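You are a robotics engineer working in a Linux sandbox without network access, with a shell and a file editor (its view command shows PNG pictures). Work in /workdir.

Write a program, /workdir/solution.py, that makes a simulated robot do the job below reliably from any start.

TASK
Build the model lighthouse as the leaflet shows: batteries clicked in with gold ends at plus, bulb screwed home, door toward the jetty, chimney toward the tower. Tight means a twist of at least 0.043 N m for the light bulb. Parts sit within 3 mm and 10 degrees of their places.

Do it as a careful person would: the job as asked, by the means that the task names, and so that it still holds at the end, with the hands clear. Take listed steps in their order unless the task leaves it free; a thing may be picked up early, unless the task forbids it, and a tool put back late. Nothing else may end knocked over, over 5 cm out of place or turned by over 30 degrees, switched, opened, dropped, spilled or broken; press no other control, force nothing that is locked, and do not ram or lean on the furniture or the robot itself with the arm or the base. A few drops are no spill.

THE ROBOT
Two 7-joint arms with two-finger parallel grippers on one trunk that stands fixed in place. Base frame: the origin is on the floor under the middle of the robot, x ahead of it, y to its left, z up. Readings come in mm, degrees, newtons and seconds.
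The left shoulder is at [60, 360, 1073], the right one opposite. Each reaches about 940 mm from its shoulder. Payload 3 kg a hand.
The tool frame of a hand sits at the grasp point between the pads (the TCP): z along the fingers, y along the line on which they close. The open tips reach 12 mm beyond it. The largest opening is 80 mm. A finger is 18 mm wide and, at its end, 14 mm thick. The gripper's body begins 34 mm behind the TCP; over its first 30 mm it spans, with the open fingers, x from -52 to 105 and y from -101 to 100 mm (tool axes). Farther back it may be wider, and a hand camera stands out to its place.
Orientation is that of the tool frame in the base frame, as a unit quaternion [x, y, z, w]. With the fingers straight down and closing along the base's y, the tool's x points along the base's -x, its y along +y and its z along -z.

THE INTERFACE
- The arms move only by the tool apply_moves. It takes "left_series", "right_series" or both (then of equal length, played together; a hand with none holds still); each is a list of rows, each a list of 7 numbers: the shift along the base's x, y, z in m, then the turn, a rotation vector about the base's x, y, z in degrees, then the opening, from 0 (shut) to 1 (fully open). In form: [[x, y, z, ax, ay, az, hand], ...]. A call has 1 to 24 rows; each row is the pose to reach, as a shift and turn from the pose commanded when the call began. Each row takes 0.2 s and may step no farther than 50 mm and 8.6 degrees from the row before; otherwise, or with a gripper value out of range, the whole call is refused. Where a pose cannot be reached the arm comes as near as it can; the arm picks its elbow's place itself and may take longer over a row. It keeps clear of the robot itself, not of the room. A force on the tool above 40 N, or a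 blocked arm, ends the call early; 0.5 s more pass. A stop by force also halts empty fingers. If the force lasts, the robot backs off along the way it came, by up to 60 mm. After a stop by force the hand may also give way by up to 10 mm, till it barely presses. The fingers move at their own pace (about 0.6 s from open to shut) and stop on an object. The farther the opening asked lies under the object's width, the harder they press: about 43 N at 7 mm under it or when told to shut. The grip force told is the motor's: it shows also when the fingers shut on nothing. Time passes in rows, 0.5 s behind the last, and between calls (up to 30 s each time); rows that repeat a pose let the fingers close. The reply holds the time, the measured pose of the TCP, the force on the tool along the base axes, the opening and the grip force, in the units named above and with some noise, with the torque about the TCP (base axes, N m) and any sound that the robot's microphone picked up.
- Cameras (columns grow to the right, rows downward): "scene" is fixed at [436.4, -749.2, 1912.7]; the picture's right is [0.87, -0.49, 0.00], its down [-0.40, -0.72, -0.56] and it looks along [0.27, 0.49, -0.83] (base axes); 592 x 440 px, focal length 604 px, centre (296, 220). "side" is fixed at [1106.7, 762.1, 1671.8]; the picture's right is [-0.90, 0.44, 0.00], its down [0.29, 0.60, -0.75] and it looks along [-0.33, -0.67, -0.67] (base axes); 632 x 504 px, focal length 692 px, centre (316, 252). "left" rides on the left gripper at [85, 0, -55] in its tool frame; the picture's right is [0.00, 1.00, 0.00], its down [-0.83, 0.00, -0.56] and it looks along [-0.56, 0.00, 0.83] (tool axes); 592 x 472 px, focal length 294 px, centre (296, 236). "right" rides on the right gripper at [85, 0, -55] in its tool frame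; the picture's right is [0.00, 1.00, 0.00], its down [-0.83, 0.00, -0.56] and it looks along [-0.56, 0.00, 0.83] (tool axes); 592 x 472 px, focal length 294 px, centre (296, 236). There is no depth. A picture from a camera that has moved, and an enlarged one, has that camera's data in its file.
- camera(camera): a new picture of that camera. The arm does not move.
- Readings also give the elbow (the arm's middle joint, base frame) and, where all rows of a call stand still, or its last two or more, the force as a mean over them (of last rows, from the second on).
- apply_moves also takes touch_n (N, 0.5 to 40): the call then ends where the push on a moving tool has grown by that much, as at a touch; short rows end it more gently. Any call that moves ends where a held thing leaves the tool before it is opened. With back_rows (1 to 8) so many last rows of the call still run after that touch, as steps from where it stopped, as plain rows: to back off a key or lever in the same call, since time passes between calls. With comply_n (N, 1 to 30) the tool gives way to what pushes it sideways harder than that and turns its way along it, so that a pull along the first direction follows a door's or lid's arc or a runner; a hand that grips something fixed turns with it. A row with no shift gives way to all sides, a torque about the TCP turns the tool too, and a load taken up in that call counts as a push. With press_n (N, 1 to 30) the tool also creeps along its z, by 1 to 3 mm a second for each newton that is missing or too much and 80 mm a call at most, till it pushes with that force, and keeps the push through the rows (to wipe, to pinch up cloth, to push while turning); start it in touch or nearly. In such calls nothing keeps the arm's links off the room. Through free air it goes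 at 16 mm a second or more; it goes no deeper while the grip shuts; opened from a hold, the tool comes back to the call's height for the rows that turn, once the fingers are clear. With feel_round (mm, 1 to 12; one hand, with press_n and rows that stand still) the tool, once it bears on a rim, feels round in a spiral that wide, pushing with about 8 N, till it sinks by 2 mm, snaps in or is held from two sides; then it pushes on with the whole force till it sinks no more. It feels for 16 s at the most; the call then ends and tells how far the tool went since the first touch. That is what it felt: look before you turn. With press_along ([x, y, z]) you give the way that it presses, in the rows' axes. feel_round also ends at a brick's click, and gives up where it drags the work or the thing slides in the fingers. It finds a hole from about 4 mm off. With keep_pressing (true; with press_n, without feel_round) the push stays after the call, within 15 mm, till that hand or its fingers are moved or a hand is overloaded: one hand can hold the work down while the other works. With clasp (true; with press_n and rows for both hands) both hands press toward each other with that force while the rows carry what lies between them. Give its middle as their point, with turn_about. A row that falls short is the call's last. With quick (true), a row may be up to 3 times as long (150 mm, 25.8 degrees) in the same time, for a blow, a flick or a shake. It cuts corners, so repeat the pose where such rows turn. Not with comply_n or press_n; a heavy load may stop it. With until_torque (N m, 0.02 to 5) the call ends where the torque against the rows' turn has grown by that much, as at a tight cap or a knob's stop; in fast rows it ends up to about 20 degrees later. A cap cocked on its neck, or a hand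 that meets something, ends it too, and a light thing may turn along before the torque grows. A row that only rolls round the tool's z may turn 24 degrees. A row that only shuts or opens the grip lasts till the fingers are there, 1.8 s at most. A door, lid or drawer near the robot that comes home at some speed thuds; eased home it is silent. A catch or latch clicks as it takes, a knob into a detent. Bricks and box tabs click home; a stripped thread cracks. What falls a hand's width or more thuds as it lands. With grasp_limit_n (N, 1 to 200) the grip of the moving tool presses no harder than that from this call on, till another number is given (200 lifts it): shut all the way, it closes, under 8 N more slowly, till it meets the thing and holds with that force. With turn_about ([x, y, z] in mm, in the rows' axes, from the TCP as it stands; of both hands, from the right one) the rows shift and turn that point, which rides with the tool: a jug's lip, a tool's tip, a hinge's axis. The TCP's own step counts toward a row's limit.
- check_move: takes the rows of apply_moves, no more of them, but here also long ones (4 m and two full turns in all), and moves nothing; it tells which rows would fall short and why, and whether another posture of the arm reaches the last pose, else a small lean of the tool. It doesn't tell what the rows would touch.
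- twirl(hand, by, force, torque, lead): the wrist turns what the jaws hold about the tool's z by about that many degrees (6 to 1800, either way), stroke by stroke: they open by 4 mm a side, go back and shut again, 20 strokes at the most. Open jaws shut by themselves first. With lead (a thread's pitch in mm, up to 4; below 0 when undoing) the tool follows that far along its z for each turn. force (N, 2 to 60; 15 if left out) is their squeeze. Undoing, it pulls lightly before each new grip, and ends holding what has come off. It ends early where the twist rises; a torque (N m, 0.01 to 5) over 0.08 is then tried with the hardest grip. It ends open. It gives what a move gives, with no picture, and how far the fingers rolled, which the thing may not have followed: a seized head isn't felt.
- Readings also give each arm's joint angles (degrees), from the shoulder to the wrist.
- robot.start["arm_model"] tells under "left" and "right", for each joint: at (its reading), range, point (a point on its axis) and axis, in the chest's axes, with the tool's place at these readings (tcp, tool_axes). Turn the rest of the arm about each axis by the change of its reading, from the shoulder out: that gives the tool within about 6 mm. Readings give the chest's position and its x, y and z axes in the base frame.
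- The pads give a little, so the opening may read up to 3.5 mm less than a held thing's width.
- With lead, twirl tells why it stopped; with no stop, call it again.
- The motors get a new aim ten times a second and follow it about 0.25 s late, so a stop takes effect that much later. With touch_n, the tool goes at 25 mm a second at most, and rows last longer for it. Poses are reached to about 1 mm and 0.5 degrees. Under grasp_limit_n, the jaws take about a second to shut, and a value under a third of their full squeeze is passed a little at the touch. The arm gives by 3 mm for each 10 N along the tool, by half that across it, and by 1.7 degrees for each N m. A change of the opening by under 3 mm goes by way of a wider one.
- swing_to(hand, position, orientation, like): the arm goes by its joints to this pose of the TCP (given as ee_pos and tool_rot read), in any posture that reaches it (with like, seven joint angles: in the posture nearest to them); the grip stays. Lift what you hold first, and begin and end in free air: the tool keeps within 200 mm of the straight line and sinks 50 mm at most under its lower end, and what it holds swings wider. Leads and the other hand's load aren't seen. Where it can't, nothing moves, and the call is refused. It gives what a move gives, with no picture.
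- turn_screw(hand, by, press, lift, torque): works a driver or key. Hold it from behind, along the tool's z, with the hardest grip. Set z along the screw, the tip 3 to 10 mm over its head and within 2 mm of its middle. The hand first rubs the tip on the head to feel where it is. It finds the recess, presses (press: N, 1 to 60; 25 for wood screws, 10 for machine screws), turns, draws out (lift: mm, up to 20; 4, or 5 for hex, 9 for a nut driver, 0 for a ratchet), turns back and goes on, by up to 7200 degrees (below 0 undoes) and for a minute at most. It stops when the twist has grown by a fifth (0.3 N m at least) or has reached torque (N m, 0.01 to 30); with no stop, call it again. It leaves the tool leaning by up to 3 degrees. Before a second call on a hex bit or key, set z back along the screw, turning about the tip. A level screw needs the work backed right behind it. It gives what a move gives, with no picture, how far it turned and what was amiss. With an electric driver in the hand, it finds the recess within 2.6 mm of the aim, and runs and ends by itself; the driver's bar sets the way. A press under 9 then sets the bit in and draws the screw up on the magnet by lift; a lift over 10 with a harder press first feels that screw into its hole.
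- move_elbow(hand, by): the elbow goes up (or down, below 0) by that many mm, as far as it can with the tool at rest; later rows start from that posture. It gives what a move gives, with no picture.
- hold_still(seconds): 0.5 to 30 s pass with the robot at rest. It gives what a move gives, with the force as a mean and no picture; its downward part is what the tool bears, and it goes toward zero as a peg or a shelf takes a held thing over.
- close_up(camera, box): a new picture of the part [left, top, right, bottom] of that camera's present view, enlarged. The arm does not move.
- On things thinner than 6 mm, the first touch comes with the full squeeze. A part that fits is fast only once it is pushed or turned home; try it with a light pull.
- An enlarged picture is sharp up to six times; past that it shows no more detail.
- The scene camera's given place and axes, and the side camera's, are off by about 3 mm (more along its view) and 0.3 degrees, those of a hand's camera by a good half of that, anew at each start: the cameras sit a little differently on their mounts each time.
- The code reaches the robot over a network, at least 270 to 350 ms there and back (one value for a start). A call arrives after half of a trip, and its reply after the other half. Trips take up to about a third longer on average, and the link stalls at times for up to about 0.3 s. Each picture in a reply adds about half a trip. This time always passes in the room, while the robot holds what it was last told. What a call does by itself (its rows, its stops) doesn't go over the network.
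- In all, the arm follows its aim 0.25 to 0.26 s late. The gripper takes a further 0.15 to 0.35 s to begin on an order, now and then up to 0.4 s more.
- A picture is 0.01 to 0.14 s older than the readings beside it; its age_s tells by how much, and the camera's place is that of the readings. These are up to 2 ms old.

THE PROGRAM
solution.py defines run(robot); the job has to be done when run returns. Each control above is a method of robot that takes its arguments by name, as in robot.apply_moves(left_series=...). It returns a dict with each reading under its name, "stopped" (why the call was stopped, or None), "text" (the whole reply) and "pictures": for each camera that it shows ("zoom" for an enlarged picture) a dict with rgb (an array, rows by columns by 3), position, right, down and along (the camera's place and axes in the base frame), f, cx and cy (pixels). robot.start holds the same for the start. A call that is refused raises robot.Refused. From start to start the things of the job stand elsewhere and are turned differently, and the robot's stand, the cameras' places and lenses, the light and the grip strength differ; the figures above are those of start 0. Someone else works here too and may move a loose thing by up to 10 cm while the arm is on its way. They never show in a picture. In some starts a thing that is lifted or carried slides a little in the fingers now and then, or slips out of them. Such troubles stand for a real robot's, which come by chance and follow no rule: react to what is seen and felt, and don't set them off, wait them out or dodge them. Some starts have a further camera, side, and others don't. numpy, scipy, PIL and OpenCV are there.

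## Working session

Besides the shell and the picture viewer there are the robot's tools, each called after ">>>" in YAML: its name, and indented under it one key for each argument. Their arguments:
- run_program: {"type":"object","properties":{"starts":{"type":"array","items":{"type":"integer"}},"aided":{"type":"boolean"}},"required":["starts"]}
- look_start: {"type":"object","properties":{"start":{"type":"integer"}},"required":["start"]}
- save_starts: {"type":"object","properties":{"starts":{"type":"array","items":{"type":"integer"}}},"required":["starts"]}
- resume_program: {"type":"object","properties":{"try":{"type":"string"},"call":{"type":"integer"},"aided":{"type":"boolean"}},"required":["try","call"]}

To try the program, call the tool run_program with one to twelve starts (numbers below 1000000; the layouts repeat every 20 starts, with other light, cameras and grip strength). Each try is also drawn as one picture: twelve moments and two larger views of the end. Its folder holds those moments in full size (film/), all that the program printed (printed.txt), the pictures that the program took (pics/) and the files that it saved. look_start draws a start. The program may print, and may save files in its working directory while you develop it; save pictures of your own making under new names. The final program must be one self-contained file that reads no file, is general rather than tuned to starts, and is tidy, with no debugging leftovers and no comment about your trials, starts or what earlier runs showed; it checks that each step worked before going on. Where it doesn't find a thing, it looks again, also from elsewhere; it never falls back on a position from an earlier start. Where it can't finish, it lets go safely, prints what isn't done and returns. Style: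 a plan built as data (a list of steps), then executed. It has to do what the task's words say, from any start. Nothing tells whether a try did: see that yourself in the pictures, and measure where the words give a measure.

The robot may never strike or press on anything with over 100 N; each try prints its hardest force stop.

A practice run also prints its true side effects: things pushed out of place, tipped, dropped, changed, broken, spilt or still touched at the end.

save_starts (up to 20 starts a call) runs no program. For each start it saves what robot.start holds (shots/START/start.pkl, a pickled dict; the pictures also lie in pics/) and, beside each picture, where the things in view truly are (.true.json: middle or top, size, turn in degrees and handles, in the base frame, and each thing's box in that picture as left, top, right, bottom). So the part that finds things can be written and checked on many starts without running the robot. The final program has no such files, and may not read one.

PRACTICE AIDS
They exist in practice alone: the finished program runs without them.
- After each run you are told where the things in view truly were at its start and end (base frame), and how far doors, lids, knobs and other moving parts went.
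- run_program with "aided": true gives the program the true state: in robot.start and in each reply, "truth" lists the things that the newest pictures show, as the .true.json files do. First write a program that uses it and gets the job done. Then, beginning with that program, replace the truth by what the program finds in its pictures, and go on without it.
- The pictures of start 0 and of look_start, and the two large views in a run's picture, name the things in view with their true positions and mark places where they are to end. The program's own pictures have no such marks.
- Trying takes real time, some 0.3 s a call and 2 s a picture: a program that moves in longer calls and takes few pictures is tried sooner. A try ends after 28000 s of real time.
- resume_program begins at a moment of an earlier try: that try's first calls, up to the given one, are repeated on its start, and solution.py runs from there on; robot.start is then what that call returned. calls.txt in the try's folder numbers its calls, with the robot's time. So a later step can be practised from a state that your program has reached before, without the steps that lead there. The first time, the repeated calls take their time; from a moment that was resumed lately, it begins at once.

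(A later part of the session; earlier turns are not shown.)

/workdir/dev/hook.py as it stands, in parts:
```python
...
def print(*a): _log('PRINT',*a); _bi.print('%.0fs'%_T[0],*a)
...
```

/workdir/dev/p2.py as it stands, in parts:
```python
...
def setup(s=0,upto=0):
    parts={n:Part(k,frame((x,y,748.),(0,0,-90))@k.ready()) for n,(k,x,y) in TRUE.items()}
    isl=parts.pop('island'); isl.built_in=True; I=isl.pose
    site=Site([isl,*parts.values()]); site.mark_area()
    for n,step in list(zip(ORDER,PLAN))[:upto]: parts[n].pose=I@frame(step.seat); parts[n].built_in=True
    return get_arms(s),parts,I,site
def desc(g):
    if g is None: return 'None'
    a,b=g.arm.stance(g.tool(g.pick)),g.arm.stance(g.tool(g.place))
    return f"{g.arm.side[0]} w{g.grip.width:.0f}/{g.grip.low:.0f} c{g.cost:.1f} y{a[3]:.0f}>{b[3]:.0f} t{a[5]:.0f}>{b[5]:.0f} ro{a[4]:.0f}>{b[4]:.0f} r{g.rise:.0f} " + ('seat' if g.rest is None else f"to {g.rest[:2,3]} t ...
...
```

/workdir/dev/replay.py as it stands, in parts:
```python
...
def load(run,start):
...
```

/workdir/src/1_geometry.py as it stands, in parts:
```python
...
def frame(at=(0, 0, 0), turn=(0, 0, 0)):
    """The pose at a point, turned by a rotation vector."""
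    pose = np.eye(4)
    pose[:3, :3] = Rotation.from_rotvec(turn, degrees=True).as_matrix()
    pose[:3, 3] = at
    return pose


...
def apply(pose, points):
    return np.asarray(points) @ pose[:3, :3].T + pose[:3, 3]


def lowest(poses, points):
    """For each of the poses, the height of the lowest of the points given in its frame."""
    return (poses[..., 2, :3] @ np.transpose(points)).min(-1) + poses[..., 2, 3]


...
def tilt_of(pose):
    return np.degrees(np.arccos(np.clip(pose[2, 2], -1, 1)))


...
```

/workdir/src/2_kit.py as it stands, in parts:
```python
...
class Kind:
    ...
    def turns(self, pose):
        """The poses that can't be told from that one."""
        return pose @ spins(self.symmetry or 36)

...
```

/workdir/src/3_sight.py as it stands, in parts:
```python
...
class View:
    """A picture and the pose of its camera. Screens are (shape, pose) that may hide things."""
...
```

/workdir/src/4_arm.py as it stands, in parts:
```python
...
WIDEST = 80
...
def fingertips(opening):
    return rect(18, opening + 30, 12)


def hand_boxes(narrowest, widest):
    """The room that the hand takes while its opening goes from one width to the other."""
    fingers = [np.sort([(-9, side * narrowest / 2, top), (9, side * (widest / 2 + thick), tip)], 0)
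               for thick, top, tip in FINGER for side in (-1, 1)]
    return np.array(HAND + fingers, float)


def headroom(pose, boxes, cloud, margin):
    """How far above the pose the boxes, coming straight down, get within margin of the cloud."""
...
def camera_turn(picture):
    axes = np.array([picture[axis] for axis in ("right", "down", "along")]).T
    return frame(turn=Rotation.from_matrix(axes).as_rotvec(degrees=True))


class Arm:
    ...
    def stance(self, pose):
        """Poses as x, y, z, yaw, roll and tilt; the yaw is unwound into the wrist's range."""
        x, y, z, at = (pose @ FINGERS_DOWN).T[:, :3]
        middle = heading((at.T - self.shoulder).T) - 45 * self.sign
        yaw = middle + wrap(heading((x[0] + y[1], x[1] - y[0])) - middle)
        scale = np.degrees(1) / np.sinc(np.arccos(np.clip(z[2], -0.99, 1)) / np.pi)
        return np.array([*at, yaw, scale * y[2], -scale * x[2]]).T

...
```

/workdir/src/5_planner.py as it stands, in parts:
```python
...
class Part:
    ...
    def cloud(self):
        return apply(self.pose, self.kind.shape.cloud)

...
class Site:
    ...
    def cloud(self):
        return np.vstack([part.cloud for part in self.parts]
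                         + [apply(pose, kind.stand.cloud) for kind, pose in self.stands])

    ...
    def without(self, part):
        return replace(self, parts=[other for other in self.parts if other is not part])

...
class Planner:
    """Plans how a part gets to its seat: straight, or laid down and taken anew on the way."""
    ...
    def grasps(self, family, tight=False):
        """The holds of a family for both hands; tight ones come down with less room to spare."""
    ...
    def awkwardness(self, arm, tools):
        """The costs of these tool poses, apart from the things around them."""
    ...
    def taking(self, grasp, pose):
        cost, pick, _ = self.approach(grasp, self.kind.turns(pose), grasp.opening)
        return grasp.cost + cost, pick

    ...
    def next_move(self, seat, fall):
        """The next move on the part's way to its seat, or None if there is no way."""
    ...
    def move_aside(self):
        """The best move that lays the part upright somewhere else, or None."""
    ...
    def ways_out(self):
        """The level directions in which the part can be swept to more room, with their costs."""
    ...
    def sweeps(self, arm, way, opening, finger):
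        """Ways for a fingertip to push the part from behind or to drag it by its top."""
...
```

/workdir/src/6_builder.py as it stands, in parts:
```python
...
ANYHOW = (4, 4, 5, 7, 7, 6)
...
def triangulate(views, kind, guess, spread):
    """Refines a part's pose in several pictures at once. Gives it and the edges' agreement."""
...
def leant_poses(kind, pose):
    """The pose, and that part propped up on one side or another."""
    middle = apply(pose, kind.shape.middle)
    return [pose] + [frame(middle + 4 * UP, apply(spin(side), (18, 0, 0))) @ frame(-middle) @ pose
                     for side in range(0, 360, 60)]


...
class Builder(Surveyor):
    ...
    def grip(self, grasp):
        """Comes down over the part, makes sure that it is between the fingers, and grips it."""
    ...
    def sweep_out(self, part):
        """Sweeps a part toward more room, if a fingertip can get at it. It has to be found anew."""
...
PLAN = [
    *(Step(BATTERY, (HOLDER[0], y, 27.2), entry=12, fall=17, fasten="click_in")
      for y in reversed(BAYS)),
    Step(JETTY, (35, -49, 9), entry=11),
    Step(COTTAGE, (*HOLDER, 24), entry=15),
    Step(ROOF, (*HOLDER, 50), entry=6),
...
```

```bash
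cd /workdir && cat dev/p2.py dev/mc2.py; cat dev/stop7.py; cat runs/039_start7313/pics/598_zoom.json; ls runs/039_start7313/film; sed -n '340,400p' runs/039_start7313/calls.txt | tr '\n' ';'
```

```text
import sys,time,pickle; sys.path[:0]=['/workdir']
exec(''.join(open('/workdir/src/'+f).read() for f in sorted(__import__('os').listdir('/workdir/src')) if f.endswith('.py')))
np.set_printoptions(precision=1,suppress=True,linewidth=170)
TRUE=dict(cottage=(COTTAGE,845,-290),roof=(ROOF,755,-292),chimney=(CHIMNEY,687,-355),jetty=(JETTY,683,-280),d1=(DRUMS[0],850,95),d2=(DRUMS[1],760,30),d3=(DRUMS[2],825,170),d4=(DRUMS[3],760,108),d5=(DRUMS[4],747,175),gallery=(GALLERY,850,8),lantern=(LANTERN,840,-390),dome=(DOME,765,-392),bat1=(BATTERY,690,40),bat2=(BATTERY,690,130),bulb=(BULB,695,-415),island=(ISLAND,740,-120))
ORDER=['bat1','bat2','jetty','cottage','roof','chimney','d1','d2','d3','d4','d5','gallery','bulb','lantern','dome']
from functools import cache
@cache
def get_arms(s):
    class R: pass
    R.start=pickle.load(open(f'/workdir/shots/{s}/start.pkl','rb'))
    return [Arm(R,h) for h in('right','left')]
def setup(s=0,upto=0):
    parts={n:Part(k,frame((x,y,748.),(0,0,-90))@k.ready()) for n,(k,x,y) in TRUE.items()}
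    isl=parts.pop('island'); isl.built_in=True; I=isl.pose
    site=Site([isl,*parts.values()]); site.mark_area()
    for n,step in list(zip(ORDER,PLAN))[:upto]: parts[n].pose=I@frame(step.seat); parts[n].built_in=True
    return get_arms(s),parts,I,site
def desc(g):
    if g is None: return 'None'
    a,b=g.arm.stance(g.tool(g.pick)),g.arm.stance(g.tool(g.place))
    return f"{g.arm.side[0]} w{g.grip.width:.0f}/{g.grip.low:.0f} c{g.cost:.1f} y{a[3]:.0f}>{b[3]:.0f} t{a[5]:.0f}>{b[5]:.0f} ro{a[4]:.0f}>{b[4]:.0f} r{g.rise:.0f} " + ('seat' if g.rest is None else f"to {g.rest[:2,3]} tilt {tilt_of(g.place):.0f}>{tilt_of(g.rest):.0f}")
if __name__=='__main__':
  arms,parts,I,site=setup(int(sys.argv[1]) if len(sys.argv)>1 else 0)
  for n,step in zip(ORDER,PLAN):
    seat=I@frame(step.seat)
    for k in range(4):
        t=time.process_time(); g=Planner(site,arms,parts[n]).next_move(seat,step.fall); t1=time.process_time()
        g.arm.pose=g.tool(g.pick,20); g.arm.width=g.grip.width
        R=np.array(route(site,g.arm,g.tool(g.place,25 if g.rest is not None else step.entry+22),g))
        print(f'{n:8s}','%.1fs'%(t1-t),desc(g),'| route %.1fs n%d z mean %.0f max %.0f'%(time.process_time()-t1,len(R),(R@g.hold)[:,2,3].mean()-748,(R@g.hold)[:,2,3].max()-748))
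        if g.rest is None: break
        parts[n].pose=g.rest
    parts[n].pose=seat; parts[n].built_in=True
exec(open('/workdir/dev/mc.py').read().split("def trial")[0])
from scipy.spatial import Delaunay
ROCK=Delaunay(np.array(ROCK_TOP))
def level(site,xy):
    p=apply(inv(site.island.pose),(*xy,0))[:2]
    return 24 if ROCK.find_simplex(p)>=0 else 9 if abs(p[0])<92 and abs(p[1])<68 else 0
def free(site,part,gap):
    c=part.cloud; o=site.without(part); cl=o.cloud(); w=cl[cl[:,2]>c[:,2].min()+3]
    if part.middle[2]-748<24+part.kind.shape.radius and c[:,2].min()<770 and (ROCK.find_simplex(apply(inv(site.island.pose),c)[:,:2])>=0).any(): return False
    return KDTree(w[:,:2]).query(c[:,:2])[0].min()>gap and not any(x.covers(part.middle[None]).any() for x in o.parts if x.kind is not ISLAND)
class Sim2(Sim):
    def sweep_out(s,part):
        t=time.process_time(); w=s.planner(part).sweep_out()
        if not w: s.log.append('nosweep %.0fs'%(time.process_time()-t)); s.dead=True; return
        s.log.append(f'SWEEP {w.arm.side[0]} o{w.opening} {w.arm.stance(w.start)} {w.shift[:2]} c{w.cost:.0f} %.0fs'%(time.process_time()-t))
        part.pose=frame(SWEEP*unit(w.shift))@part.pose
        for _ in range(12):
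            part.pose=raised(part.pose,748+level(s.site,part.middle[:2])-part.cloud[:,2].min())
            if free(s.site,part,0.5): break
            part.pose=frame(3*unit(w.shift))@part.pose
def trial(k,rng):
    arms,parts,I,site=setup(0,k); part=parts[ORDER[k]]; step=PLAN[k]
    if k==0: site.forget(parts['bat2'])
    for _ in range(3000):
        xy=np.array([760,-68 if k>5 else -150])+rng.normal(0,50,2)-(15,0); A=part.kind.attitudes(); att=A[rng.integers(len(A))]; yaw=rng.uniform(0,360)
        part.pose=frame((*xy,748+level(site,xy)),(0,0,yaw))@att
        if xy[0]>650 and free(site,part,2) and not free(site,part,rng.choice([6,15,30])): break
    else: return
    s=Sim2(arms,site); s.dead=False; t=time.process_time(); info=(*xy.round().astype(int).tolist(),level(site,xy),round(yaw),round(tilt_of(part.pose)))
    for n in range(4):
        try: s.bring(step); return n,s.log,info,time.process_time()-t
        except Trouble:
            if s.dead: break
    return 'x',s.log,info,time.process_time()-t
if __name__=='__main__':
  for k in eval(sys.argv[2]):
    rng=np.random.default_rng(k); R=[r for r in (trial(k,rng) for _ in range(int(sys.argv[1]))) if r]
    print(f'{ORDER[k]:8s} sweeps',''.join(str(r[0]) for r in R),'tmax %.0f'%max([r[3] for r in R]+[0]),'fails',[r[2] for r in R if r[0]=='x'],flush=True)
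    if len(sys.argv)>3:
        for r in R:
            if r[0]: print('   ',r[2],*r[1],sep=' | ')
PLAN_ALL=list(PLAN)
_b=Builder.build
def _bb(self,step):
    if PLAN_ALL.index(step)>=7: raise Trouble('dev stop')
    _b(self,step)
Builder.build=_bb
ATTEMPTS=1
{"position": [745.7, 110.0, 974.1], "right": [0.7745, -0.3909, 0.4972], "down": [-0.6215, -0.6166, 0.4832], "along": [0.1177, -0.6833, -0.7206], "f": 1225.7, "cx": 300.2, "cy": 567.4, "age_s": 0.028}00_0s.png
01_48s.png
02_99s.png
03_170s.png
04_252s.png
05_397s.png
06_550s.png
07_795s.png
08_933s.png
09_1149s.png
10_1357s.png
11_1663s.png
340 795.3 s apply_moves;341 796.9 s apply_moves;342 802.2 s apply_moves;343 803.6 s apply_moves;344 806.0 s apply_moves;345 808.2 s apply_moves;346 808.6 s close_up;347 814.1 s apply_moves;348 814.4 s close_up;349 816.8 s apply_moves;350 818.3 s apply_moves;351 820.4 s apply_moves;352 820.8 s close_up;353 823.6 s apply_moves;354 835.0 s apply_moves;355 837.0 s hold_still;356 838.5 s apply_moves;357 840.6 s apply_moves;358 844.0 s apply_moves;359 844.4 s close_up;360 850.4 s apply_moves;361 853.4 s apply_moves;362 858.3 s apply_moves;363 858.7 s camera;364 859.5 s close_up;365 860.7 s close_up;366 862.1 s close_up;367 864.0 s close_up;368 865.2 s close_up;369 866.4 s close_up;370 874.1 s apply_moves;371 879.0 s apply_moves;372 879.5 s close_up;373 886.4 s apply_moves;374 886.8 s close_up;375 889.2 s apply_moves;376 890.7 s apply_moves;377 892.9 s apply_moves;378 893.3 s close_up;379 895.8 s apply_moves;380 908.3 s apply_moves;381 910.2 s hold_still;382 911.8 s apply_moves;383 914.0 s apply_moves;384 916.5 s apply_moves;385 916.9 s close_up;386 923.0 s apply_moves;387 925.9 s apply_moves;388 930.8 s apply_moves;389 931.2 s camera;390 932.1 s close_up;391 933.2 s close_up;392 934.6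 s close_up;393 936.5 s close_up;394 937.6 s close_up;395 950.4 s apply_moves;396 955.8 s apply_moves;397 957.8 s apply_moves;398 958.2 s close_up;399 977.9 s apply_moves;400 980.8 s apply_moves;
```

```bash
cd /workdir/dev && sed -n 1,40p mc.py; cat > f1.py <<'E'
from p2 import *
import json
def vw(n):
    d='/workdir/runs/039_start7313/pics/'
    j=json.load(open(d+n+'.json')); j['rgb']=cv2.imread(d+n+'.png')[:,:,::-1]
    return View(j,np.ones(3),frame(j['position'])@camera_turn(j))
arms,parts,I,site=setup(0,10); part=parts['d5']; K=part.kind
parts['gallery'].pose[:2,3]=(850,8)
views=[vw(n) for n in ('446_zoom','450_zoom','481_zoom','512_zoom')]
res=[triangulate(views,K,g,ANYHOW) for g in leant_poses(K,frame((815,-22,750)))]
pose,q=max(res,key=lambda r:r[1]); print(q,pose,tilt_of(pose),apply(pose,K.shape.middle))
part.pose=pose; pickle.dump(pose,open('f1.pkl','wb'))
P=Planner(site,arms,part); step=PLAN[10]; seat=I@frame(step.seat)
t=time.process_time(); print(desc(P.next_move(seat,step.fall)),time.process_time()-t)
print('without gallery',desc(Planner(site.without(parts['gallery']),arms,part).next_move(seat,step.fall)))
print('gallery aside',desc(Planner(site,arms,parts['gallery']).move_aside()))
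print([(w[:2].round(2).tolist(),round(c,1)) for w,c in P.ways_out()])
w=P.sweep_out(); print(w.arm.side,w.opening,w.arm.stance(w.start),w.shift,w.cost, apply(w.start,fingertips(w.opening)))
E
python3 f1.py
```

```text
exec(open('/workdir/dev/p2.py').read().split("if __name__")[0])
class Sim(Builder):
    def __init__(s,arms,site): s.arms=arms; s.site=site; s.shunned=[]; s.held=None; s.log=[]; s.seating=None
    def grip(s,m): s.log.append(m.part.kind.name[:7]+' '+desc(m))
    def insert(s,step): pass
    def set_down(s,m): m.part.pose=m.rest
def trial(k,mode,rng):
    arms,parts,I,site=setup(0,k); n=ORDER[k]; part=parts[n]; step=PLAN[k]
    if k==0: site.forget(parts['bat2']); 
    tree=KDTree(site.without(part).cloud()[:,:2]); p0=part.pose[:2,3]
    for _ in range(2000):
        if mode=='move':
            a=rng.uniform(0,6.283); xy=p0+rng.uniform(30,100)*np.array([np.cos(a),np.sin(a)]); att=part.kind.attitudes()[0]; yaw=-90+rng.uniform(-30,30); gap=10
        else:
            xy=p0+(np.array([760,-100])-p0)*rng.uniform(0,1)+rng.normal(0,35,2); A=part.kind.attitudes(); att=A[rng.integers(len(A)) if len(A)==1 else rng.integers(1,len(A))]; yaw=rng.uniform(0,360); gap=rng.choice([1,8])
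        pose=frame((*xy,748),(0,0,yaw))@att; c=apply(pose,part.kind.shape.cloud)
        if (c[:,:2].min(0)>(645,-440)).all() and (c[:,:2].max(0)<(889,199)).all() and tree.query(c[:,:2])[0].min()>gap and not any(o.covers(c).any() for o in site.parts if o is not part and o.kind is not ISLAND) and not site.island.covers(c).any(): break
    else: return None
    part.pose=pose; s=Sim(arms,site); t=time.process_time()
    try: s.bring(step); ok=True
    except Trouble: ok=False
    return ok,s.log,xy,yaw,tilt_of(pose),time.process_time()-t
if __name__=='__main__':
  mode=sys.argv[1]; N=int(sys.argv[2]); ks=eval(sys.argv[3]) if len(sys.argv)>3 else range(15)
  for k in ks:
    rng=np.random.default_rng(k); R=[r for r in (trial(k,mode,rng) for _ in range(N)) if r]
    print(f'{ORDER[k]:8s} ok {sum(r[0] for r in R)}/{len(R)} moves',''.join(str(len(r[1])) if r[0] else 'x' for r in R),'tmax %.0f'%max([r[5] for r in R]+[0]),' fails',[(*r[2].round().astype(int).tolist(),round(r[3]),round(r[4]),len(r[1])) for r in R if not r[0]][:6],flush=True)
    if len(sys.argv)>4:
        for r in R: print('   ',r[2],round(r[3]),round(r[4]),'%.0fs'%r[5],*r[1],sep=' | ')
0.4088647 [[  1.    0.    0.1 812.4]
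 [ -0.    1.    0.3 -26.3]
 [ -0.1  -0.3   1.  753.7]
 [  0.    0.    0.    1. ]] 17.418380636898508 [814.  -23.1 765.1]
None 1.3463938229999999
without gallery None
gallery aside l w6/8 c10.3 y-210>-110 t33>33 ro0>0 r0 to [771.  132.1] tilt 0>0
[([-0.38, 0.92], np.float64(25.6)), ([-0.71, 0.71], np.float64(32.8)), ([0.71, -0.71], np.float64(49.7))]
left 0 [811.8 -14.9 794.1 105.    0.   45. ] [-19.1  46.2   0. ] 37.91923804231958 [[826.8 -13.1 779.3]
 [830.1 -25.3 792. ]
 [801.1 -33.1 792. ]
 [797.8 -20.8 779.3]]
```

```bash
cd /workdir/dev && cat > f2.py <<'E'
from p2 import *
arms,parts,I,site=setup(0,10); part=parts['d5']; K=part.kind
part.pose=pickle.load(open('f1.pkl','rb'))
step=PLAN[10]; seat=I@frame(step.seat)
for name,s in (('all',site),('nogal',site.without(parts['gallery']))):
    P=Planner(s,arms,part)
    G=P.grasps(plain_holds,tight=True)+P.grasps(slanting_holds,tight=True)
    R=[]
    for g in G:
        poses=K.turns(part.pose); tools=poses@inv(g.hold)
        us=((abs(tools[:,2,1])<0.45)&(tools[:,2,2]<-0.3)&(lowest(tools,fingertips(g.opening))>lowest(poses,K.shape.cloud)+0.5))
        if not us.any(): continue
        tools=tools[us]; c=P.awkwardness(g.arm,tools); boxes=hand_boxes(g.grip.width,g.opening)
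        for t,cc in zip(tools,c):
            if cc<np.inf:
                hs=[headroom(t,b[None],P.cloud,1) for b in boxes]
                R.append((max(hs),cc,g.arm.side,g.arm.stance(t),np.array(hs).clip(-99)))
    R.sort(key=lambda r:r[0]); print(name,len(R))
    for r in R[:12]: print('  %.1f c%.1f'%r[:2],*r[2:])
    print([round(P.taking(g,part.pose)[0],1) for g in G if P.taking(g,part.pose)[0]<np.inf])
E
python3 f2.py
```

```text
all 164
  31.3 c6.8 left [ 817.8  -19.3  776.9 -168.1   14.5   13.7] [ 31.3 -99.  -99.   29.    4.2 -99.   -6.3 -99.  -99.  -99. ]
  38.7 c7.1 left [817.8 -19.3 776.9  11.9 -14.5 -13.7] [ 31.3 -99.   38.7  29.  -99.    4.2 -99.   -6.3 -99.  -99. ]
  40.6 c6.9 left [813.5 -19.7 778.4  11.6 -14.4 -11.7] [ 40.6 -99.   23.7  24.7 -99.  -99.  -99.  -99.  -99.  -99. ]
  40.6 c6.7 left [ 813.5  -19.7  778.4 -168.4   14.4   11.7] [ 40.6 -99.  -99.   24.7 -99.  -99.  -99.  -99.  -99.  -99. ]
  55.7 c6.9 left [ 817.8  -19.7  777.  -177.8   16.1   16.2] [ 55.7 -99.  -99.   -4.8   7.  -99.   -1.2 -99.  -99.  -99. ]
  55.7 c7.1 left [817.8 -19.7 777.    2.2 -16.1 -16.2] [ 55.7 -99.  -99.   -4.8 -99.    7.  -99.   -1.2 -99.  -99. ]
  56.9 c6.8 left [812.4 -20.9 774.6  11.9 -14.5 -13.7] [ 56.9 -99.   44.6  30.1 -99.  -99.  -99.  -99.  -99.  -99. ]
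  56.9 c6.5 left [ 812.4  -20.9  774.6 -168.1   14.5   13.7] [ 56.9  -1.6 -99.   30.1 -99.  -99.  -99.  -99.  -99.  -99. ]
  58.2 c7.0 left [813.5 -19.3 778.3   1.9 -16.  -14.3] [ 58.2 -99.  -99.   -9.  -99.    4.5 -99.   -5.2 -99.  -99. ]
  58.2 c6.8 left [ 813.5  -19.3  778.3 -178.1   16.    14.3] [ 58.2 -99.  -99.   -9.    4.5 -99.   -5.2 -99.  -99.  -99. ]
  58.3 c6.8 right [813.  -19.7 778.8 192.4  14.6  17.6] [ 58.3   2.  -99.   28.8 -99.  -99.  -99.  -99.  -99.  -99. ]
  58.3 c6.0 left [ 813.   -19.7  778.8 -167.6   14.6   17.6] [ 58.3   2.  -99.   28.8 -99.  -99.  -99.  -99.  -99.  -99. ]
[]
nogal 164
  31.3 c6.8 left [ 817.8  -19.3  776.9 -168.1   14.5   13.7] [ 31.3 -99.  -99.   29.  -99.  -99.  -99.  -99.  -99.  -99. ]
  38.7 c7.1 left [817.8 -19.3 776.9  11.9 -14.5 -13.7] [ 31.3 -99.   38.7  29.  -99.  -99.  -99.  -99.  -99.  -99. ]
  40.6 c6.9 left [813.5 -19.7 778.4  11.6 -14.4 -11.7] [ 40.6 -99.   23.7  24.7 -99.  -99.  -99.  -99.  -99.  -99. ]
  40.6 c6.7 left [ 813.5  -19.7  778.4 -168.4   14.4   11.7] [ 40.6 -99.  -99.   24.7 -99.  -99.  -99.  -99.  -99.  -99. ]
  55.7 c6.9 left [ 817.8  -19.7  777.  -177.8   16.1   16.2] [ 55.7 -99.  -99.   -4.8 -99.  -99.  -99.  -99.  -99.  -99. ]
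  55.7 c7.1 left [817.8 -19.7 777.    2.2 -16.1 -16.2] [ 55.7 -99.  -99.   -4.8 -99.  -99.  -99.  -99.  -99.  -99. ]
  56.9 c6.8 left [812.4 -20.9 774.6  11.9 -14.5 -13.7] [ 56.9 -99.   44.6  30.1 -99.  -99.  -99.  -99.  -99.  -99. ]
  56.9 c6.5 left [ 812.4  -20.9  774.6 -168.1   14.5   13.7] [ 56.9  -1.6 -99.   30.1 -99.  -99.  -99.  -99.  -99.  -99. ]
  58.2 c7.0 left [813.5 -19.3 778.3   1.9 -16.  -14.3] [ 58.2 -99.  -99.   -9.  -99.  -99.  -99.  -99.  -99.  -99. ]
  58.2 c6.8 left [ 813.5  -19.3  778.3 -178.1   16.    14.3] [ 58.2 -99.  -99.   -9.  -99.  -99.  -99.  -99.  -99.  -99. ]
  58.3 c6.8 right [813.  -19.7 778.8 192.4  14.6  17.6] [ 58.3   2.  -99.   28.8 -99.  -99.  -99.  -99.  -99.  -99. ]
  58.3 c6.0 left [ 813.   -19.7  778.8 -167.6   14.6   17.6] [ 58.3   2.  -99.   28.8 -99.  -99.  -99.  -99.  -99.  -99. ]
[]
```

```bash
cd /workdir && cat > dev/probe_bulb.py <<'E'
import numpy as np
def run(robot):
    s=robot.start
    side='right' if abs(s['right_ee_pos'][0]-760)<30 else 'left'
    print(side); print(s['text'][:1500])
    def mv(rows,**k):
        r=robot.apply_moves(**{side+'_series':rows},**k); return r
    w=s[side+'_gripper_width']/80
    r=mv([[0,0,0.0025,0,0,0,w]]*3)
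    r=mv([[0,0,0,0,0,0,0]]*3,grasp_limit_n=20)
    print('shut',r[side+'_gripper_width'],r[side+'_ee_pos'],r[side+'_ft_torque'],r[side+'_joint angles'])
    a=0
    for i in range(10):
        r=mv([[0,0,0,0,0,-3,0]]*14); a+=3
        print(a,r[side+'_ft_torque'],r[side+'_contact_force'],r[side+'_joint angles'][-1],r['stopped'])
    r=mv([[0,0,0,0,0,0,w]]*3)
    r=mv([[0,0,0.02*k,0,0,0,w] for k in (1,2,3)])
    print(r['text'][:1200])
E
cp dev/probe_bulb.py solution.py; grep -n -B2 -A3 twirl runs/039_start7616/calls.txt; grep -h "twirl" runs/037_start*/log.txt | cut -c1-420 | head -30
```

```text
420-420 988.3 s apply_moves
421-421 990.4 s apply_moves
422:422 1052.2 s twirl
423:423 1073.3 s twirl
424-424 1075.6 s apply_moves
425-425 1076.0 s close_up
426-426 1082.1 s apply_moves
1050/402     mv r twirl<<genexpr><screw_in<try_step [760.6 -68.5 919.5 -81.4   0.   -0.7] F [-0.2, 0.6, 0.3] w 27.9 J [29, 49, -9, 68, 7, 64, 101] fingers rolled: 1050.0 strokes: 7
1072/403     mv r twirl<<genexpr><screw_in<try_step [760.5 -68.4 919.4  73.6  -0.2  -0.1] F [-0.2, -0.3, -1.1] w 27.9 J [12, 49, 16, 68, -14, 64, -45] fingers rolled: 12.0 strokes: 2 stopped: the twist at the wrist rose to the torque asked for
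1058/402     mv r twirl<<genexpr><screw_in<try_step [759.7 -68.6 920.8 -80.7  -0.8   0.1] F [-0.5, 0.5, -0.2] w 28.0 J [28, 49, -8, 67, 7, 65, 100] fingers rolled: 1050.0 strokes: 7
1079/403     mv r twirl<<genexpr><screw_in<try_step [759.4 -68.9 920.5  73.2   0.4   0.4] F [-0.4, 0.1, 1.2] w 28.0 J [12, 49, 16, 68, -14, 66, -44] fingers rolled: 12.0 strokes: 2 stopped: the twist at the wrist rose to the torque asked for
1321/508     mv r twirl<<genexpr><screw_in<try_step [759.7 -67.3 921.6 -82.1   0.3   0.4] F [0.0, 0.2, -0.7] w 28.1 J [30, 48, -10, 69, 9, 63, 101] fingers rolled: 1050.0 strokes: 7
1344/509     mv r twirl<<genexpr><screw_in<try_step [759.7 -67.6 921.6  70.    0.2  -0.9] F [-0.2, 0.3, -0.8] w 28.1 J [13, 48, 15, 69, -12, 64, -42] fingers rolled: 12.0 strokes: 2 stopped: the twist at the wrist rose to the torque asked for
1100/404     mv r twirl<<genexpr><screw_in<try_step [760.5 -69.1 920.6 -82.    0.5  -0.6] F [-0.1, 0.0, 0.6] w 27.8 J [28, 48, -9, 69, 6, 63, 102] fingers rolled: 1050.0 strokes: 7
1122/405     mv r twirl<<genexpr><screw_in<try_step [760.1 -69.3 920.3  72.8  -0.1   0.1] F [-0.1, -0.1, 0.0] w 27.8 J [12, 49, 17, 68, -14, 64, -44] fingers rolled: 12.0 strokes: 2 stopped: the twist at the wrist rose to the torque asked for
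1204/460     mv r twirl<<genexpr><screw_in<try_step [760.1 -67.4 920.7 -81.   -0.3   0.3] F [-0.1, -0.2, -0.2] w 28.1 J [27, 48, -7, 68, 7, 64, 101] fingers rolled: 1050.0 strokes: 7
1226/461     mv r twirl<<genexpr><screw_in<try_step [760.2 -67.4 920.4  73.2   0.5  -0.3] F [0.0, -0.3, -0.6] w 28.1 J [11, 50, 18, 68, -14, 65, -44] fingers rolled: 12.0 strokes: 2 stopped: the twist at the wrist rose to the torque asked for
1022/386     mv r twirl<<genexpr><screw_in<try_step [761.  -69.2 923.4 -81.5  -0.8   0.4] F [-0.4, 0.2, -0.3] w 27.8 J [29, 49, -10, 67, 9, 66, 100] fingers rolled: 1050.0 strokes: 7
1044/387     mv r twirl<<genexpr><screw_in<try_step [760.9 -68.7 922.9  71.7   0.3  -0.2] F [-0.4, 0.0, -0.5] w 26.8 J [13, 49, 15, 68, -12, 65, -44] fingers rolled: 12.0 strokes: 2 stopped: the twist at the wrist rose to the torque asked for
1050/408     mv r twirl<<genexpr><screw_in<try_step [759.4 -68.  920.  -80.2  -0.5   0.2] F [0.0, 0.9, -0.7] w 28.1 J [28, 48, -8, 68, 7, 64, 100] fingers rolled: 1050.0 strokes: 7
1070/409     mv r twirl<<genexpr><screw_in<try_step [759.3 -68.4 919.9  72.6   0.3  -0.2] F [-0.5, -0.6, -0.6] w 28.1 J [11, 49, 17, 68, -14, 65, -44] fingers rolled: 12.0 strokes: 2 stopped: the twist at the wrist rose to the torque asked for
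1127/448     mv r twirl<<genexpr><screw_in<try_step [760.4 -68.9 923.2 -81.4  -0.1   0.4] F [-0.2, 0.0, -0.8] w 28.1 J [28, 48, -9, 68, 8, 64, 100] fingers rolled: 1050.0 strokes: 7
1148/449     mv r twirl<<genexpr><screw_in<try_step [760.4 -68.7 922.9  72.3   0.4   0.1] F [0.1, -0.4, -0.1] w 28.1 J [12, 49, 16, 68, -13, 65, -44] fingers rolled: 12.0 strokes: 2 stopped: the twist at the wrist rose to the torque asked for
1028/382     mv r twirl<<genexpr><screw_in<try_step [760.  -68.6 920.9 -80.7   0.    0.3] F [-0.2, 0.7, 0.1] w 28.0 J [27, 48, -7, 69, 6, 64, 100] fingers rolled: 1050.0 strokes: 7
1050/383     mv r twirl<<genexpr><screw_in<try_step [760.2 -68.1 920.8  71.4  -0.3  -0.4] F [0.4, 0.0, 0.2] w 28.0 J [11, 49, 17, 69, -14, 64, -42] fingers rolled: 12.0 strokes: 2 stopped: the twist at the wrist rose to the torque asked for
986/378     mv r twirl<<genexpr><screw_in<try_step [760.5 -69.  919.6 -81.6   0.3  -0.5] F [0.0, 0.1, -0.2] w 28.4 J [28, 48, -8, 69, 6, 64, 101] fingers rolled: 1050.0 strokes: 7
1008/379     mv r twirl<<genexpr><screw_in<try_step [760.4 -69.3 919.5  73.4  -0.7   0.1] F [0.4, -0.1, 1.9] w 28.4 J [12, 49, 17, 69, -15, 64, -44] fingers rolled: 12.0 strokes: 2 stopped: the twist at the wrist rose to the torque asked for
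1171/444     mv r twirl<<genexpr><screw_in<try_step [760.1 -68.3 921.6 -82.5  -0.8   0.1] F [0.3, 0.3, -1.2] w 27.8 J [29, 49, -10, 67, 8, 66, 101] fingers rolled: 1050.0 strokes: 7
1192/445     mv r twirl<<genexpr><screw_in<try_step [760.2 -68.2 921.1  73.2   0.2   0.1] F [-0.2, 1.3, -0.9] w 27.8 J [13, 49, 15, 68, -13, 65, -45] fingers rolled: 12.0 strokes: 2 stopped: the twist at the wrist rose to the torque asked for
983/369     mv r twirl<<genexpr><screw_in<try_step [760.4 -68.2 920.8 -80.2  -0.9  -0.2] F [-0.3, -0.1, 0.3] w 28.2 J [28, 49, -9, 67, 7, 66, 100] fingers rolled: 1050.0 strokes: 7
1005/370     mv r twirl<<genexpr><screw_in<try_step [760.6 -67.9 920.5  73.3   0.7   0.6] F [0.0, 0.2, 0.3] w 28.2 J [12, 50, 16, 66, -13, 66, -45] fingers rolled: 12.0 strokes: 2 stopped: the twist at the wrist rose to the torque asked for
```

>>> resume_program:
  try: "039_start7515"
  call: 442

```text
start 7515: the program ran to its end; ended at 1143 s after 14 calls; force stops 0; side effects: none; picture: runs/040_start7515/film.png
truly, at the start (base frame, mm): cottage middle [845.0, -290.0, 764.0], turned -90.0 degrees; cottage roof middle [755.0, -292.0, 768.0], turned -90.0 degrees; chimney middle [687.0, -355.0, 761.0], turned -90.0 degrees; jetty middle [683.0, -280.0, 754.0], turned -90.0 degrees; widest tower drum middle [850.0, 95.0, 760.0], turned -90.0 degrees; wide tower drum middle [760.0, 30.0, 760.0], turned -90.0 degrees; middling tower drum middle [825.0, 170.0, 760.0], turned -90.0 degrees; narrow tower drum middle [760.0, 108.0, 760.0], turned -90.0 degrees; narrowest tower drum middle [747.0, 175.0, 760.0], turned -90.0 degrees; gallery middle [850.0, 8.0, 755.0], turned -90.0 degrees; lantern middle [840.0, -390.0, 765.0], turned -90.0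 degrees; lantern dome middle [765.0, -392.0, 766.0], turned -90.0 degrees; battery middle [690.0, 130.0, 756.0], turned -90.0 degrees; battery middle [690.0, 40.0, 756.0], turned -90.0 degrees; light bulb middle [695.0, -415.0, 766.0], turned -90.0 degrees; model island middle [740.0, -120.0, 825.0], turned -90.0 degrees
truly, at the end (base frame, mm): cottage middle [759.0, -163.0, 788.0], turned -91.0 degrees; cottage roof middle [759.0, -163.0, 818.0], turned -91.0 degrees; chimney middle [759.0, -145.0, 841.0], turned -91.0 degrees; jetty middle [690.0, -155.0, 763.0], turned -91.0 degrees; widest tower drum middle [760.0, -69.0, 784.0], turned -82.0 degrees; wide tower drum middle [760.0, -69.0, 808.0], turned -83.0 degrees; middling tower drum middle [760.0, -69.0, 832.0], turned -147.0 degrees; narrow tower drum middle [760.0, -69.0, 856.0], turned 177.0 degrees; narrowest tower drum middle [760.0, -69.0, 880.0], turned 46.0 degrees; gallery middle [761.0, -69.0, 899.0], turned -166.0 degrees; lantern middle [839.0, -391.0, 765.0], turned -90.0 degrees; lantern dome middle [764.0, -392.0, 766.0], turned -90.0 degrees; battery middle [747.0, -163.0, 782.0], turned -91.0 degrees; battery middle [771.0, -163.0, 782.0], turned -91.0 degrees; light bulb middle [761.0, -69.0, 909.0], turned 40.0 degrees; model island middle [740.0, -120.0, 825.0], turned -91.0 degrees
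right
time_s: 1099.8
left_ee_pos: [451.2, 446.7, 1050.4]
left_tool_rot: [0.71, 0.704, 0.001, 0.0]
left_contact_force: [0.2, 0.0, -0.5]
left_mean force: [-0.28, -0.03, 0.01]
left_ft_torque: [-0.06, 0.0, 0.02]
left_gripper_width: 60.5
left_gripper_force: 0.1
left_joint angles: [-4.9, -24.7, -7.3, 147.0, -3.7, 57.4, -100.0]
left_elbow: [-0.3, 362.2, 1393.4]
right_ee_pos: [760.0, -68.8, 919.3]
right_tool_rot: [-0.086, 0.996, 0.004, 0.002]
right_contact_force: [0.2, -0.9, -0.8]
right_mean force: [-0.32, 0.07, 0.08]
right_ft_torque: [-0.01, 0.0, 0.03]
right_gripper_width: 27.7
right_gripper_force: 0.1
right_joint angles: [18.3, 47.8, 6.4, 69.2, -4.8, 62.9, 14.8]
right_elbow: [331.0, -257.5, 1224.6]
chest position: [0.0, 0.1, 1072.9]
chest axes: [[1.0, 0.0, 0.0], [0.0, 1.0, 0.0], [0.0, 0.0, 1.0]]
fingers rolled: 979.0
strokes: 9
stopped: the twist at the wrist rose to the torque asked for
shut 16.8 [760.0, -68.8, 922.8] [-0.01, 0.06, -0.03] [18.3, 47.5, 6.4, 69.1, -4.8, 63.2, 14.8]
3 [-0.01, -0.01, 0.01] [2.2, 2.3, 1.7] 17.4 None
6 [0.04, 0.05, 0.03] [-1.4, 1.9, 0.4] 20.1 None
9 [0.0, 0.0, 0.06] [-1.6, 2.1, 1.7] 22.8 None
12 [-0.03, -0.03, 0.0] [-0.1, 2.6, 1.6] 25.8 None
15 [-0.01, 0.02, 0.02] [-1.7, 1.1, 3.1] 28.5 None
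18 [-0.01, -0.05, 0.06] [1.2, 2.6, 1.3] 31.4 None
21 [-0.01, 0.03, 0.06] [-0.5, 0.8, 2.3] 34.4 None
24 [0.04, -0.05, 0.06] [-0.1, 2.1, 2.4] 37.1 None
27 [0.04, 0.01, 0.04] [-1.0, 1.4, 2.1] 39.9 None
30 [-0.07, -0.01, 0.06] [0.5, 1.0, 3.0] 42.6 None
time_s: 1143.1
left_ee_pos: [451.4, 446.7, 1050.3]
left_tool_rot: [0.71, 0.704, 0.001, 0.0]
left_contact_force: [0.5, 0.7, 0.2]
left_ft_torque: [-0.02, 0.07, 0.0]
left_gripper_width: 60.5
left_gripper_force: 0.1
left_joint angles: [-4.9, -24.7, -7.3, 147.0, -3.7, 57.4, -100.0]
left_elbow: [-0.3, 362.2, 1393.4]
right_ee_pos: [761.4, -70.5, 980.2]
right_tool_rot: [0.173, 0.985, 0.006, 0.004]
right_contact_force: [0.2, 0.3, -0.8]
right_ft_torque: [0.02, 0.02, 0.0]
right_gripper_width: 27.5
right_gripper_force: 0.1
right_joint angles: [21.5, 44.1, 1.3, 66.2, -0.5, 68.9, 42.5]
right_elbow: [320.3, -255.0, 1242.9]
right joints allow a turn about the tool's z of: [80.0, -270.0]
chest position: [0.2, 0.1, 1072.9]
chest axes: [[1.0, 0.0, -0.0002], [0.0, 1.0, 0.0], [0.0002, 0.0, 1.0]]
```

```bash
cd /workdir && grep -l twirl dev/*.py; grep -l -i "torque" runs/0[0-2]*/printed.txt | head; cat > dev/probe_bulb.py <<'E'
import numpy as np
def run(robot):
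    s=robot.start
    side='right' if abs(s['right_ee_pos'][0]-760)<30 else 'left'
    def mv(rows,**k):
        r=robot.apply_moves(**{side+'_series':rows},**k); return r
    def tq(n=14): return np.mean([robot.hold_still(seconds=0.5)[side+'_ft_torque'][2] for _ in range(n)])
    def yaw():
        r=robot.camera(camera=side)
        return [(t.get('yaw'),t.get('centre')) for t in r['truth'] if 'bulb' in t['name']]
    w=s[side+'_gripper_width']/80
    r=mv([[0,0,0.0025,0,0,0,w]]*3)
    print('zero %.3f'%tq(30),yaw())
    r=mv([[0,0,0,0,0,0,0]]*3,grasp_limit_n=25)
    j0=r[side+'_joint angles'][-1]
    for i in range(11):
        r=mv([[0,0,0,0,0,-4,0]]*3)
        print('%.1f %.3f'%(r[side+'_joint angles'][-1]-j0,tq()),yaw(),[l for l in r['text'].split('\n') if 'sound' in l or 'heard' in l])
    r=mv([[0,0,0,0,0,0,w]]*3)
    print('open %.3f'%tq(),yaw())
E
cp dev/probe_bulb.py solution.py
```

```text
dev/e8.py
runs/003_start12/printed.txt
runs/011_start12/printed.txt
runs/012_start12/printed.txt
runs/021_start13/printed.txt
runs/024_start18/printed.txt
```

>>> resume_program:
  try: "039_start7515"
  call: 442
  aided: true

```text
start 7515: the program ran to its end; ended at 1383 s after 225 calls; force stops 0; side effects: none; picture: runs/041_start7515/film.png
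truly, at the start (base frame, mm): cottage middle [845.0, -290.0, 764.0], turned -90.0 degrees; cottage roof middle [755.0, -292.0, 768.0], turned -90.0 degrees; chimney middle [687.0, -355.0, 761.0], turned -90.0 degrees; jetty middle [683.0, -280.0, 754.0], turned -90.0 degrees; widest tower drum middle [850.0, 95.0, 760.0], turned -90.0 degrees; wide tower drum middle [760.0, 30.0, 760.0], turned -90.0 degrees; middling tower drum middle [825.0, 170.0, 760.0], turned -90.0 degrees; narrow tower drum middle [760.0, 108.0, 760.0], turned -90.0 degrees; narrowest tower drum middle [747.0, 175.0, 760.0], turned -90.0 degrees; gallery middle [850.0, 8.0, 755.0], turned -90.0 degrees; lantern middle [840.0, -390.0, 765.0], turned -90.0 degrees; lantern dome middle [765.0, -392.0, 766.0], turned -90.0 degrees; battery middle [690.0, 130.0, 756.0], turned -90.0 degrees; battery middle [690.0, 40.0, 756.0], turned -90.0 degrees; light bulb middle [695.0, -415.0, 766.0], turned -90.0 degrees; model island middle [740.0, -120.0, 825.0], turned -90.0 degrees
truly, at the end (base frame, mm): cottage middle [759.0, -163.0, 788.0], turned -91.0 degrees; cottage roof middle [759.0, -163.0, 818.0], turned -91.0 degrees; chimney middle [759.0, -146.0, 841.0], turned -91.0 degrees; jetty middle [690.0, -155.0, 763.0], turned -91.0 degrees; widest tower drum middle [760.0, -70.0, 784.0], turned -82.0 degrees; wide tower drum middle [760.0, -69.0, 808.0], turned -83.0 degrees; middling tower drum middle [760.0, -69.0, 832.0], turned -147.0 degrees; narrow tower drum middle [760.0, -69.0, 856.0], turned 177.0 degrees; narrowest tower drum middle [760.0, -69.0, 880.0], turned 46.0 degrees; gallery middle [761.0, -69.0, 899.0], turned -166.0 degrees; lantern middle [839.0, -391.0, 765.0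], turned -90.0 degrees; lantern dome middle [764.0, -393.0, 766.0], turned -90.0 degrees; light bulb middle [761.0, -69.0, 909.0], turned 40.0 degrees; model island middle [740.0, -121.0, 825.0], turned -91.0 degrees; lighthouse board middle [765.0, -121.0, 750.0], turned -90.0 degrees; model lighthouse leaflet middle [1055.0, -144.0, 873.0], turned -94.0 degrees
zero -0.007 [(60.0, [761.0, -69.0, 909.0])]
3.6 -0.001 [(56.0, [760.0, -69.0, 909.0])] []
7.2 0.029 [(52.0, [761.0, -69.0, 909.0])] []
10.9 0.006 [(49.0, [761.0, -69.0, 909.0])] []
14.7 0.048 [(45.0, [761.0, -69.0, 909.0])] []
18.4 0.031 [(41.0, [761.0, -69.0, 909.0])] []
22.1 0.015 [(40.0, [761.0, -69.0, 909.0])] []
25.8 0.059 [(40.0, [761.0, -69.0, 909.0])] []
29.4 0.126 [(39.0, [761.0, -69.0, 909.0])] []
33.2 0.189 [(39.0, [761.0, -69.0, 909.0])] []
37.1 0.171 [(39.0, [761.0, -69.0, 909.0])] []
41.1 0.154 [(39.0, [761.0, -69.0, 909.0])] []
open 0.005 [(40.0, [761.0, -69.0, 909.0])]
```

```bash
cd /workdir && cp backup/solution_run039.py solution.py; cat dev/e8.py; for f in runs/003_start12 runs/011_start12 runs/012_start12; do echo == $f; grep -i -E -B1 -A3 "torque|twirl|rolled" $f/printed.txt | cut -c1-220 | head -70; done; uptime
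```

```text
def run(robot):
    b=Bot(robot); h='right'; post=[760,-68]
    b.open={'left':1,'right':0}
    try:
        for by,f,t in ((1440,10,.06),(90,10,.06),(90,10,.06),(90,15,.075),(90,15,.1),(90,15,.15),(90,15,.25),(90,15,.4)):
            r=b.call('twirl',hand=h,by=by,force=f,torque=t,lead=1.8)
            print(by,f,t,r['time_s'],extra(r),r['right_ee_pos'],r['right_joint angles'][6])
            b.cmd[h]=b.pose(h)
            truth(b,['bulb'])
        pic=b.shot(h,'f'); b.zoom(h,pic,b.pose(h)[0]+[0,0,-12],35,'bulb_in')
    finally: b.save()
== runs/003_start12
left_contact_force: [-0.3, -0.9, 0.0]
left_ft_torque: [0.0, -0.03, 0.01]
left_gripper_width: 80.0
left_gripper_force: 0.0
left_joint angles: [8.6, 0.1, 4.5, 120.6, 0.0, 59.3, 13.0]
--
right_contact_force: [-0.3, -0.6, 1.1]
right_ft_torque: [-0.02, -0.01, 0.0]
right_gripper_width: 80.0
right_gripper_force: 0.0
right_joint angles: [10.9, 27.6, 10.7, 92.7, -5.7, 60.5, 23.2]
== runs/011_start12
left_mean force: [0.17, -0.03, -0.02]
left_ft_torque: [-0.01, 0.02, -0.01]
left_gripper_width: 68.3
left_gripper_force: 0.1
left_joint angles: [-12.6, -26.6, 6.5, 148.4, 3.7, 57.9, -98.6]
--
right_mean force: [0.12, 0.07, -0.06]
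right_ft_torque: [0.03, 0.02, 0.0]
right_gripper_width: 28.0
right_gripper_force: 0.0
right_joint angles: [29.9, 47.6, -11.0, 69.2, 9.1, 63.3, 99.1]
--
chest axes: [[1.0, 0.0, 0.0], [0.0, 1.0, 0.0], [0.0, 0.0, 1.0]]
fingers rolled: 1000.0
strokes: 7
['stopped', 'text', 'time_s', 'left_ee_pos', 'left_tool_rot', 'left_contact_force', 'left_mean force', 'left_ft_torque', 'left_gripper_width', 'left_gripper_force', 'left_joint angles', 'left_elbow', 'right_ee_pos', 'rig
   T light bulb [760.0, -68.0, 909.0] 9.0 0
time_s: 527.9
left_ee_pos: [449.2, 398.5, 1052.2]
--
left_mean force: [-0.04, 0.08, -0.1]
left_ft_torque: [-0.01, -0.02, -0.04]
left_gripper_width: 68.3
left_gripper_force: 0.0
left_joint angles: [-12.6, -26.6, 6.5, 148.5, 3.7, 57.9, -98.5]
--
right_mean force: [-0.12, -0.06, 0.02]
right_ft_torque: [0.01, 0.0, -0.01]
right_gripper_width: 28.0
right_gripper_force: 0.0
right_joint angles: [18.4, 47.4, 6.4, 69.2, -5.2, 63.0, 0.3]
--
chest axes: [[1.0, 0.0, 0.0], [0.0, 1.0, 0.0], [0.0, 0.0, 1.0]]
fingers rolled: 64.0
strokes: 3
stopped: the twist at the wrist rose to the torque asked for
['stopped', 'text', 'time_s', 'left_ee_pos', 'left_tool_rot', 'left_contact_force', 'left_mean force', 'left_ft_torque', 'left_gripper_width', 'left_gripper_force', 'left_joint angles', 'left_elbow', 'right_ee_pos', 'rig
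   T light bulb [761.0, -68.0, 909.0] -65.0 0
== runs/012_start12
1440 10 0.06 503.7 ['fingers rolled: 1000.0', 'strokes: 7'] [759.8, -67.8, 924.6] 99.1
   T light bulb [760.0, -68.0, 909.0] 9.0 0
90 10 0.06 531.5 ['fingers rolled: 63.0', 'strokes: 3', 'stopped: the twist at the wrist rose to the torque asked for'] [760.1, -68.5, 923.5] 53.7
   T light bulb [760.0, -68.0, 909.0] -63.0 0
90 10 0.06 544.5 ['fingers rolled: 2.0', 'strokes: 2', 'stopped: the twist at the wrist rose to the torque asked for'] [760.2, -68.4, 923.9] 55.1
   T light bulb [760.0, -68.0, 909.0] -65.0 0
90 15 0.075 557.6 ['fingers rolled: 2.0', 'strokes: 2', 'stopped: the twist at the wrist rose to the torque asked for'] [760.4, -68.2, 923.9] 61.0
   T light bulb [761.0, -68.0, 909.0] -68.0 0
90 15 0.1 570.9 ['fingers rolled: 2.0', 'strokes: 2', 'stopped: the twist at the wrist rose to the torque asked for'] [760.5, -67.7, 924.1] 68.3
   T light bulb [761.0, -69.0, 909.0] -69.0 0
90 15 0.15 585.0 ['fingers rolled: 19.0', 'strokes: 2', 'stopped: the twist at the wrist rose to the torque asked for'] [760.9, -67.2, 924.1] 92.4
   T light bulb [761.0, -69.0, 909.0] -70.0 0
90 15 0.25 608.8 ['fingers rolled: 90.0', 'strokes: 2'] [761.9, -68.9, 924.2] 64.3
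   T light bulb [761.0, -69.0, 909.0] -71.0 0
90 15 0.4 624.4 ['fingers rolled: 90.0', 'strokes: 2'] [761.5, -68.8, 924.4] 91.9
   T light bulb [761.0, -69.0, 909.0] -71.0 0
 22:33:52 up 10:24,  0 users,  load average: 0.10, 0.05, 0.02
```

```bash
cd /workdir/dev && cat > f3.py <<'E'
from p2 import *
arms,parts,I,site=setup(0,10); part=parts['d5']; K=part.kind
part.pose=pickle.load(open('f1.pkl','rb'))
print(part.cloud[:,2].min(),part.cloud[:,2].max())
P=Planner(site,arms,part)
hands = itertools.product(P.arms, ((0, 0), (WIDEST, 47), (WIDEST, -47)))
t=time.process_time()
S=[replace(s,cost=s.cost+price) for (arm,f),(way,price) in itertools.product(hands,P.ways_out()) for s in P.sweeps(arm,way,*f) if s.cost<np.inf]
n=0
for s in sorted(S,key=lambda s:s.cost):
    boxes=hand_boxes(s.opening,s.opening)
    if all(headroom(frame(sh*s.shift)@s.start,boxes,P.cloud,2)<=0 for sh in (0,.25,.5,.75,1)):
        print('%.1f'%s.cost,s.arm.side,s.opening,s.arm.stance(s.start),s.shift[:2],'low %.1f'%lowest(s.start,fingertips(s.opening))); n+=1
        if n>40: break
print(len(S),time.process_time()-t)
E
python3 f3.py
```

```text
747.8959357337502 781.2939282094441
37.9 left 0 [811.8 -14.9 794.1 105.    0.   45. ] [-19.1  46.2] low 779.3
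38.0 left 80 [ 769.7   -6.6  793.8 -105.     0.   -22. ] [-19.1  46.2] low 779.3
38.9 left 80 [770.8  -2.7 794.1  75.    0.   45. ] [-19.1  46.2] low 779.3
45.1 left 0 [811.8 -14.9 794.1 105.    0.   45. ] [-35.4  35.4] low 779.3
45.3 left 80 [ 769.7   -6.6  793.8 -105.     0.   -22. ] [-35.4  35.4] low 779.3
46.1 left 80 [770.8  -2.7 794.1  75.    0.   45. ] [-35.4  35.4] low 779.3
952 4.217655251
```

```bash
cd /workdir && grep -l sweep_out runs/*/log.txt; for f in $(grep -l sweep_out runs/*/log.txt | tail -8); do echo == $f; grep -E "sweep_out|PRINT" $f | grep -v -E "travel|settle" | cut -c1-170 | head -14; done
```

```text
runs/031_start2/log.txt
runs/032_start27/log.txt
== runs/031_start2/log.txt
392/179 PRINT cottage, attempt 1: it isn't where it should be
650/267 PRINT roof, attempt 1: the right arm stays 97 mm short of its aim
1199/470 PRINT lantern, attempt 1: dropped on purpose
1376/510 PRINT lantern, attempt 2: the fingers met something on their way down
1712/621 PRINT chimney: it isn't in its seat any more
1761/632     mv r sweep_out<bring [ 639.  -348.2  786.7 -105.1   -0.1   30. ] F [0.7, -0.5, 1.2] w 80.0 J [42, 48, -49, 116, 85, 62, 44]
1765/633     mv r sweep_out<bring [ 685.4 -367.2  785.2 -105.3   -0.1   30. ] F [-0.7, 0.4, -0.6] w 80.0 J [35, 53, -48, 106, 83, 64, 47]
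1767/634     mv r lift<sweep_out [ 685.6 -367.9  846.3 -105.3   -0.1   30. ] F [-0.6, -0.4, -0.2] w 80.0 J [39, 46, -52, 108, 78, 67, 51]
1767/634 PRINT chimney, attempt 1: no hand can take it from where it lies to its seat
1994/739 PRINT The lighthouse is built.
== runs/032_start27/log.txt
302/119 PRINT battery, attempt 1: the right arm stopped: stopped in row 22 (right hand): the held thing left the tool; the commanded pose is now the measured one
401/154     mv l sweep_out<bring [649.6  -3.2 768.8 -75.    0.1  -0.2] F [0.7, 0.1, 0.0] w 80.4 J [39, 50, -8, 90, 10, 40, -49]
405/155     mv l sweep_out<bring [650.2  56.7 767.1 -75.    0.1  -0.2] F [0.9, 0.0, -0.2] w 80.4 J [35, 46, -8, 99, 10, 36, -54]
407/156     mv l lift<sweep_out [650.3  58.2 827.9 -75.    0.1  -0.2] F [-0.2, 0.3, -1.0] w 80.4 J [37, 39, -11, 101, 10, 41, -54]
407/156 PRINT battery, attempt 2: no hand can take it from where it lies to its seat
1378/532 PRINT The lighthouse is built.
```

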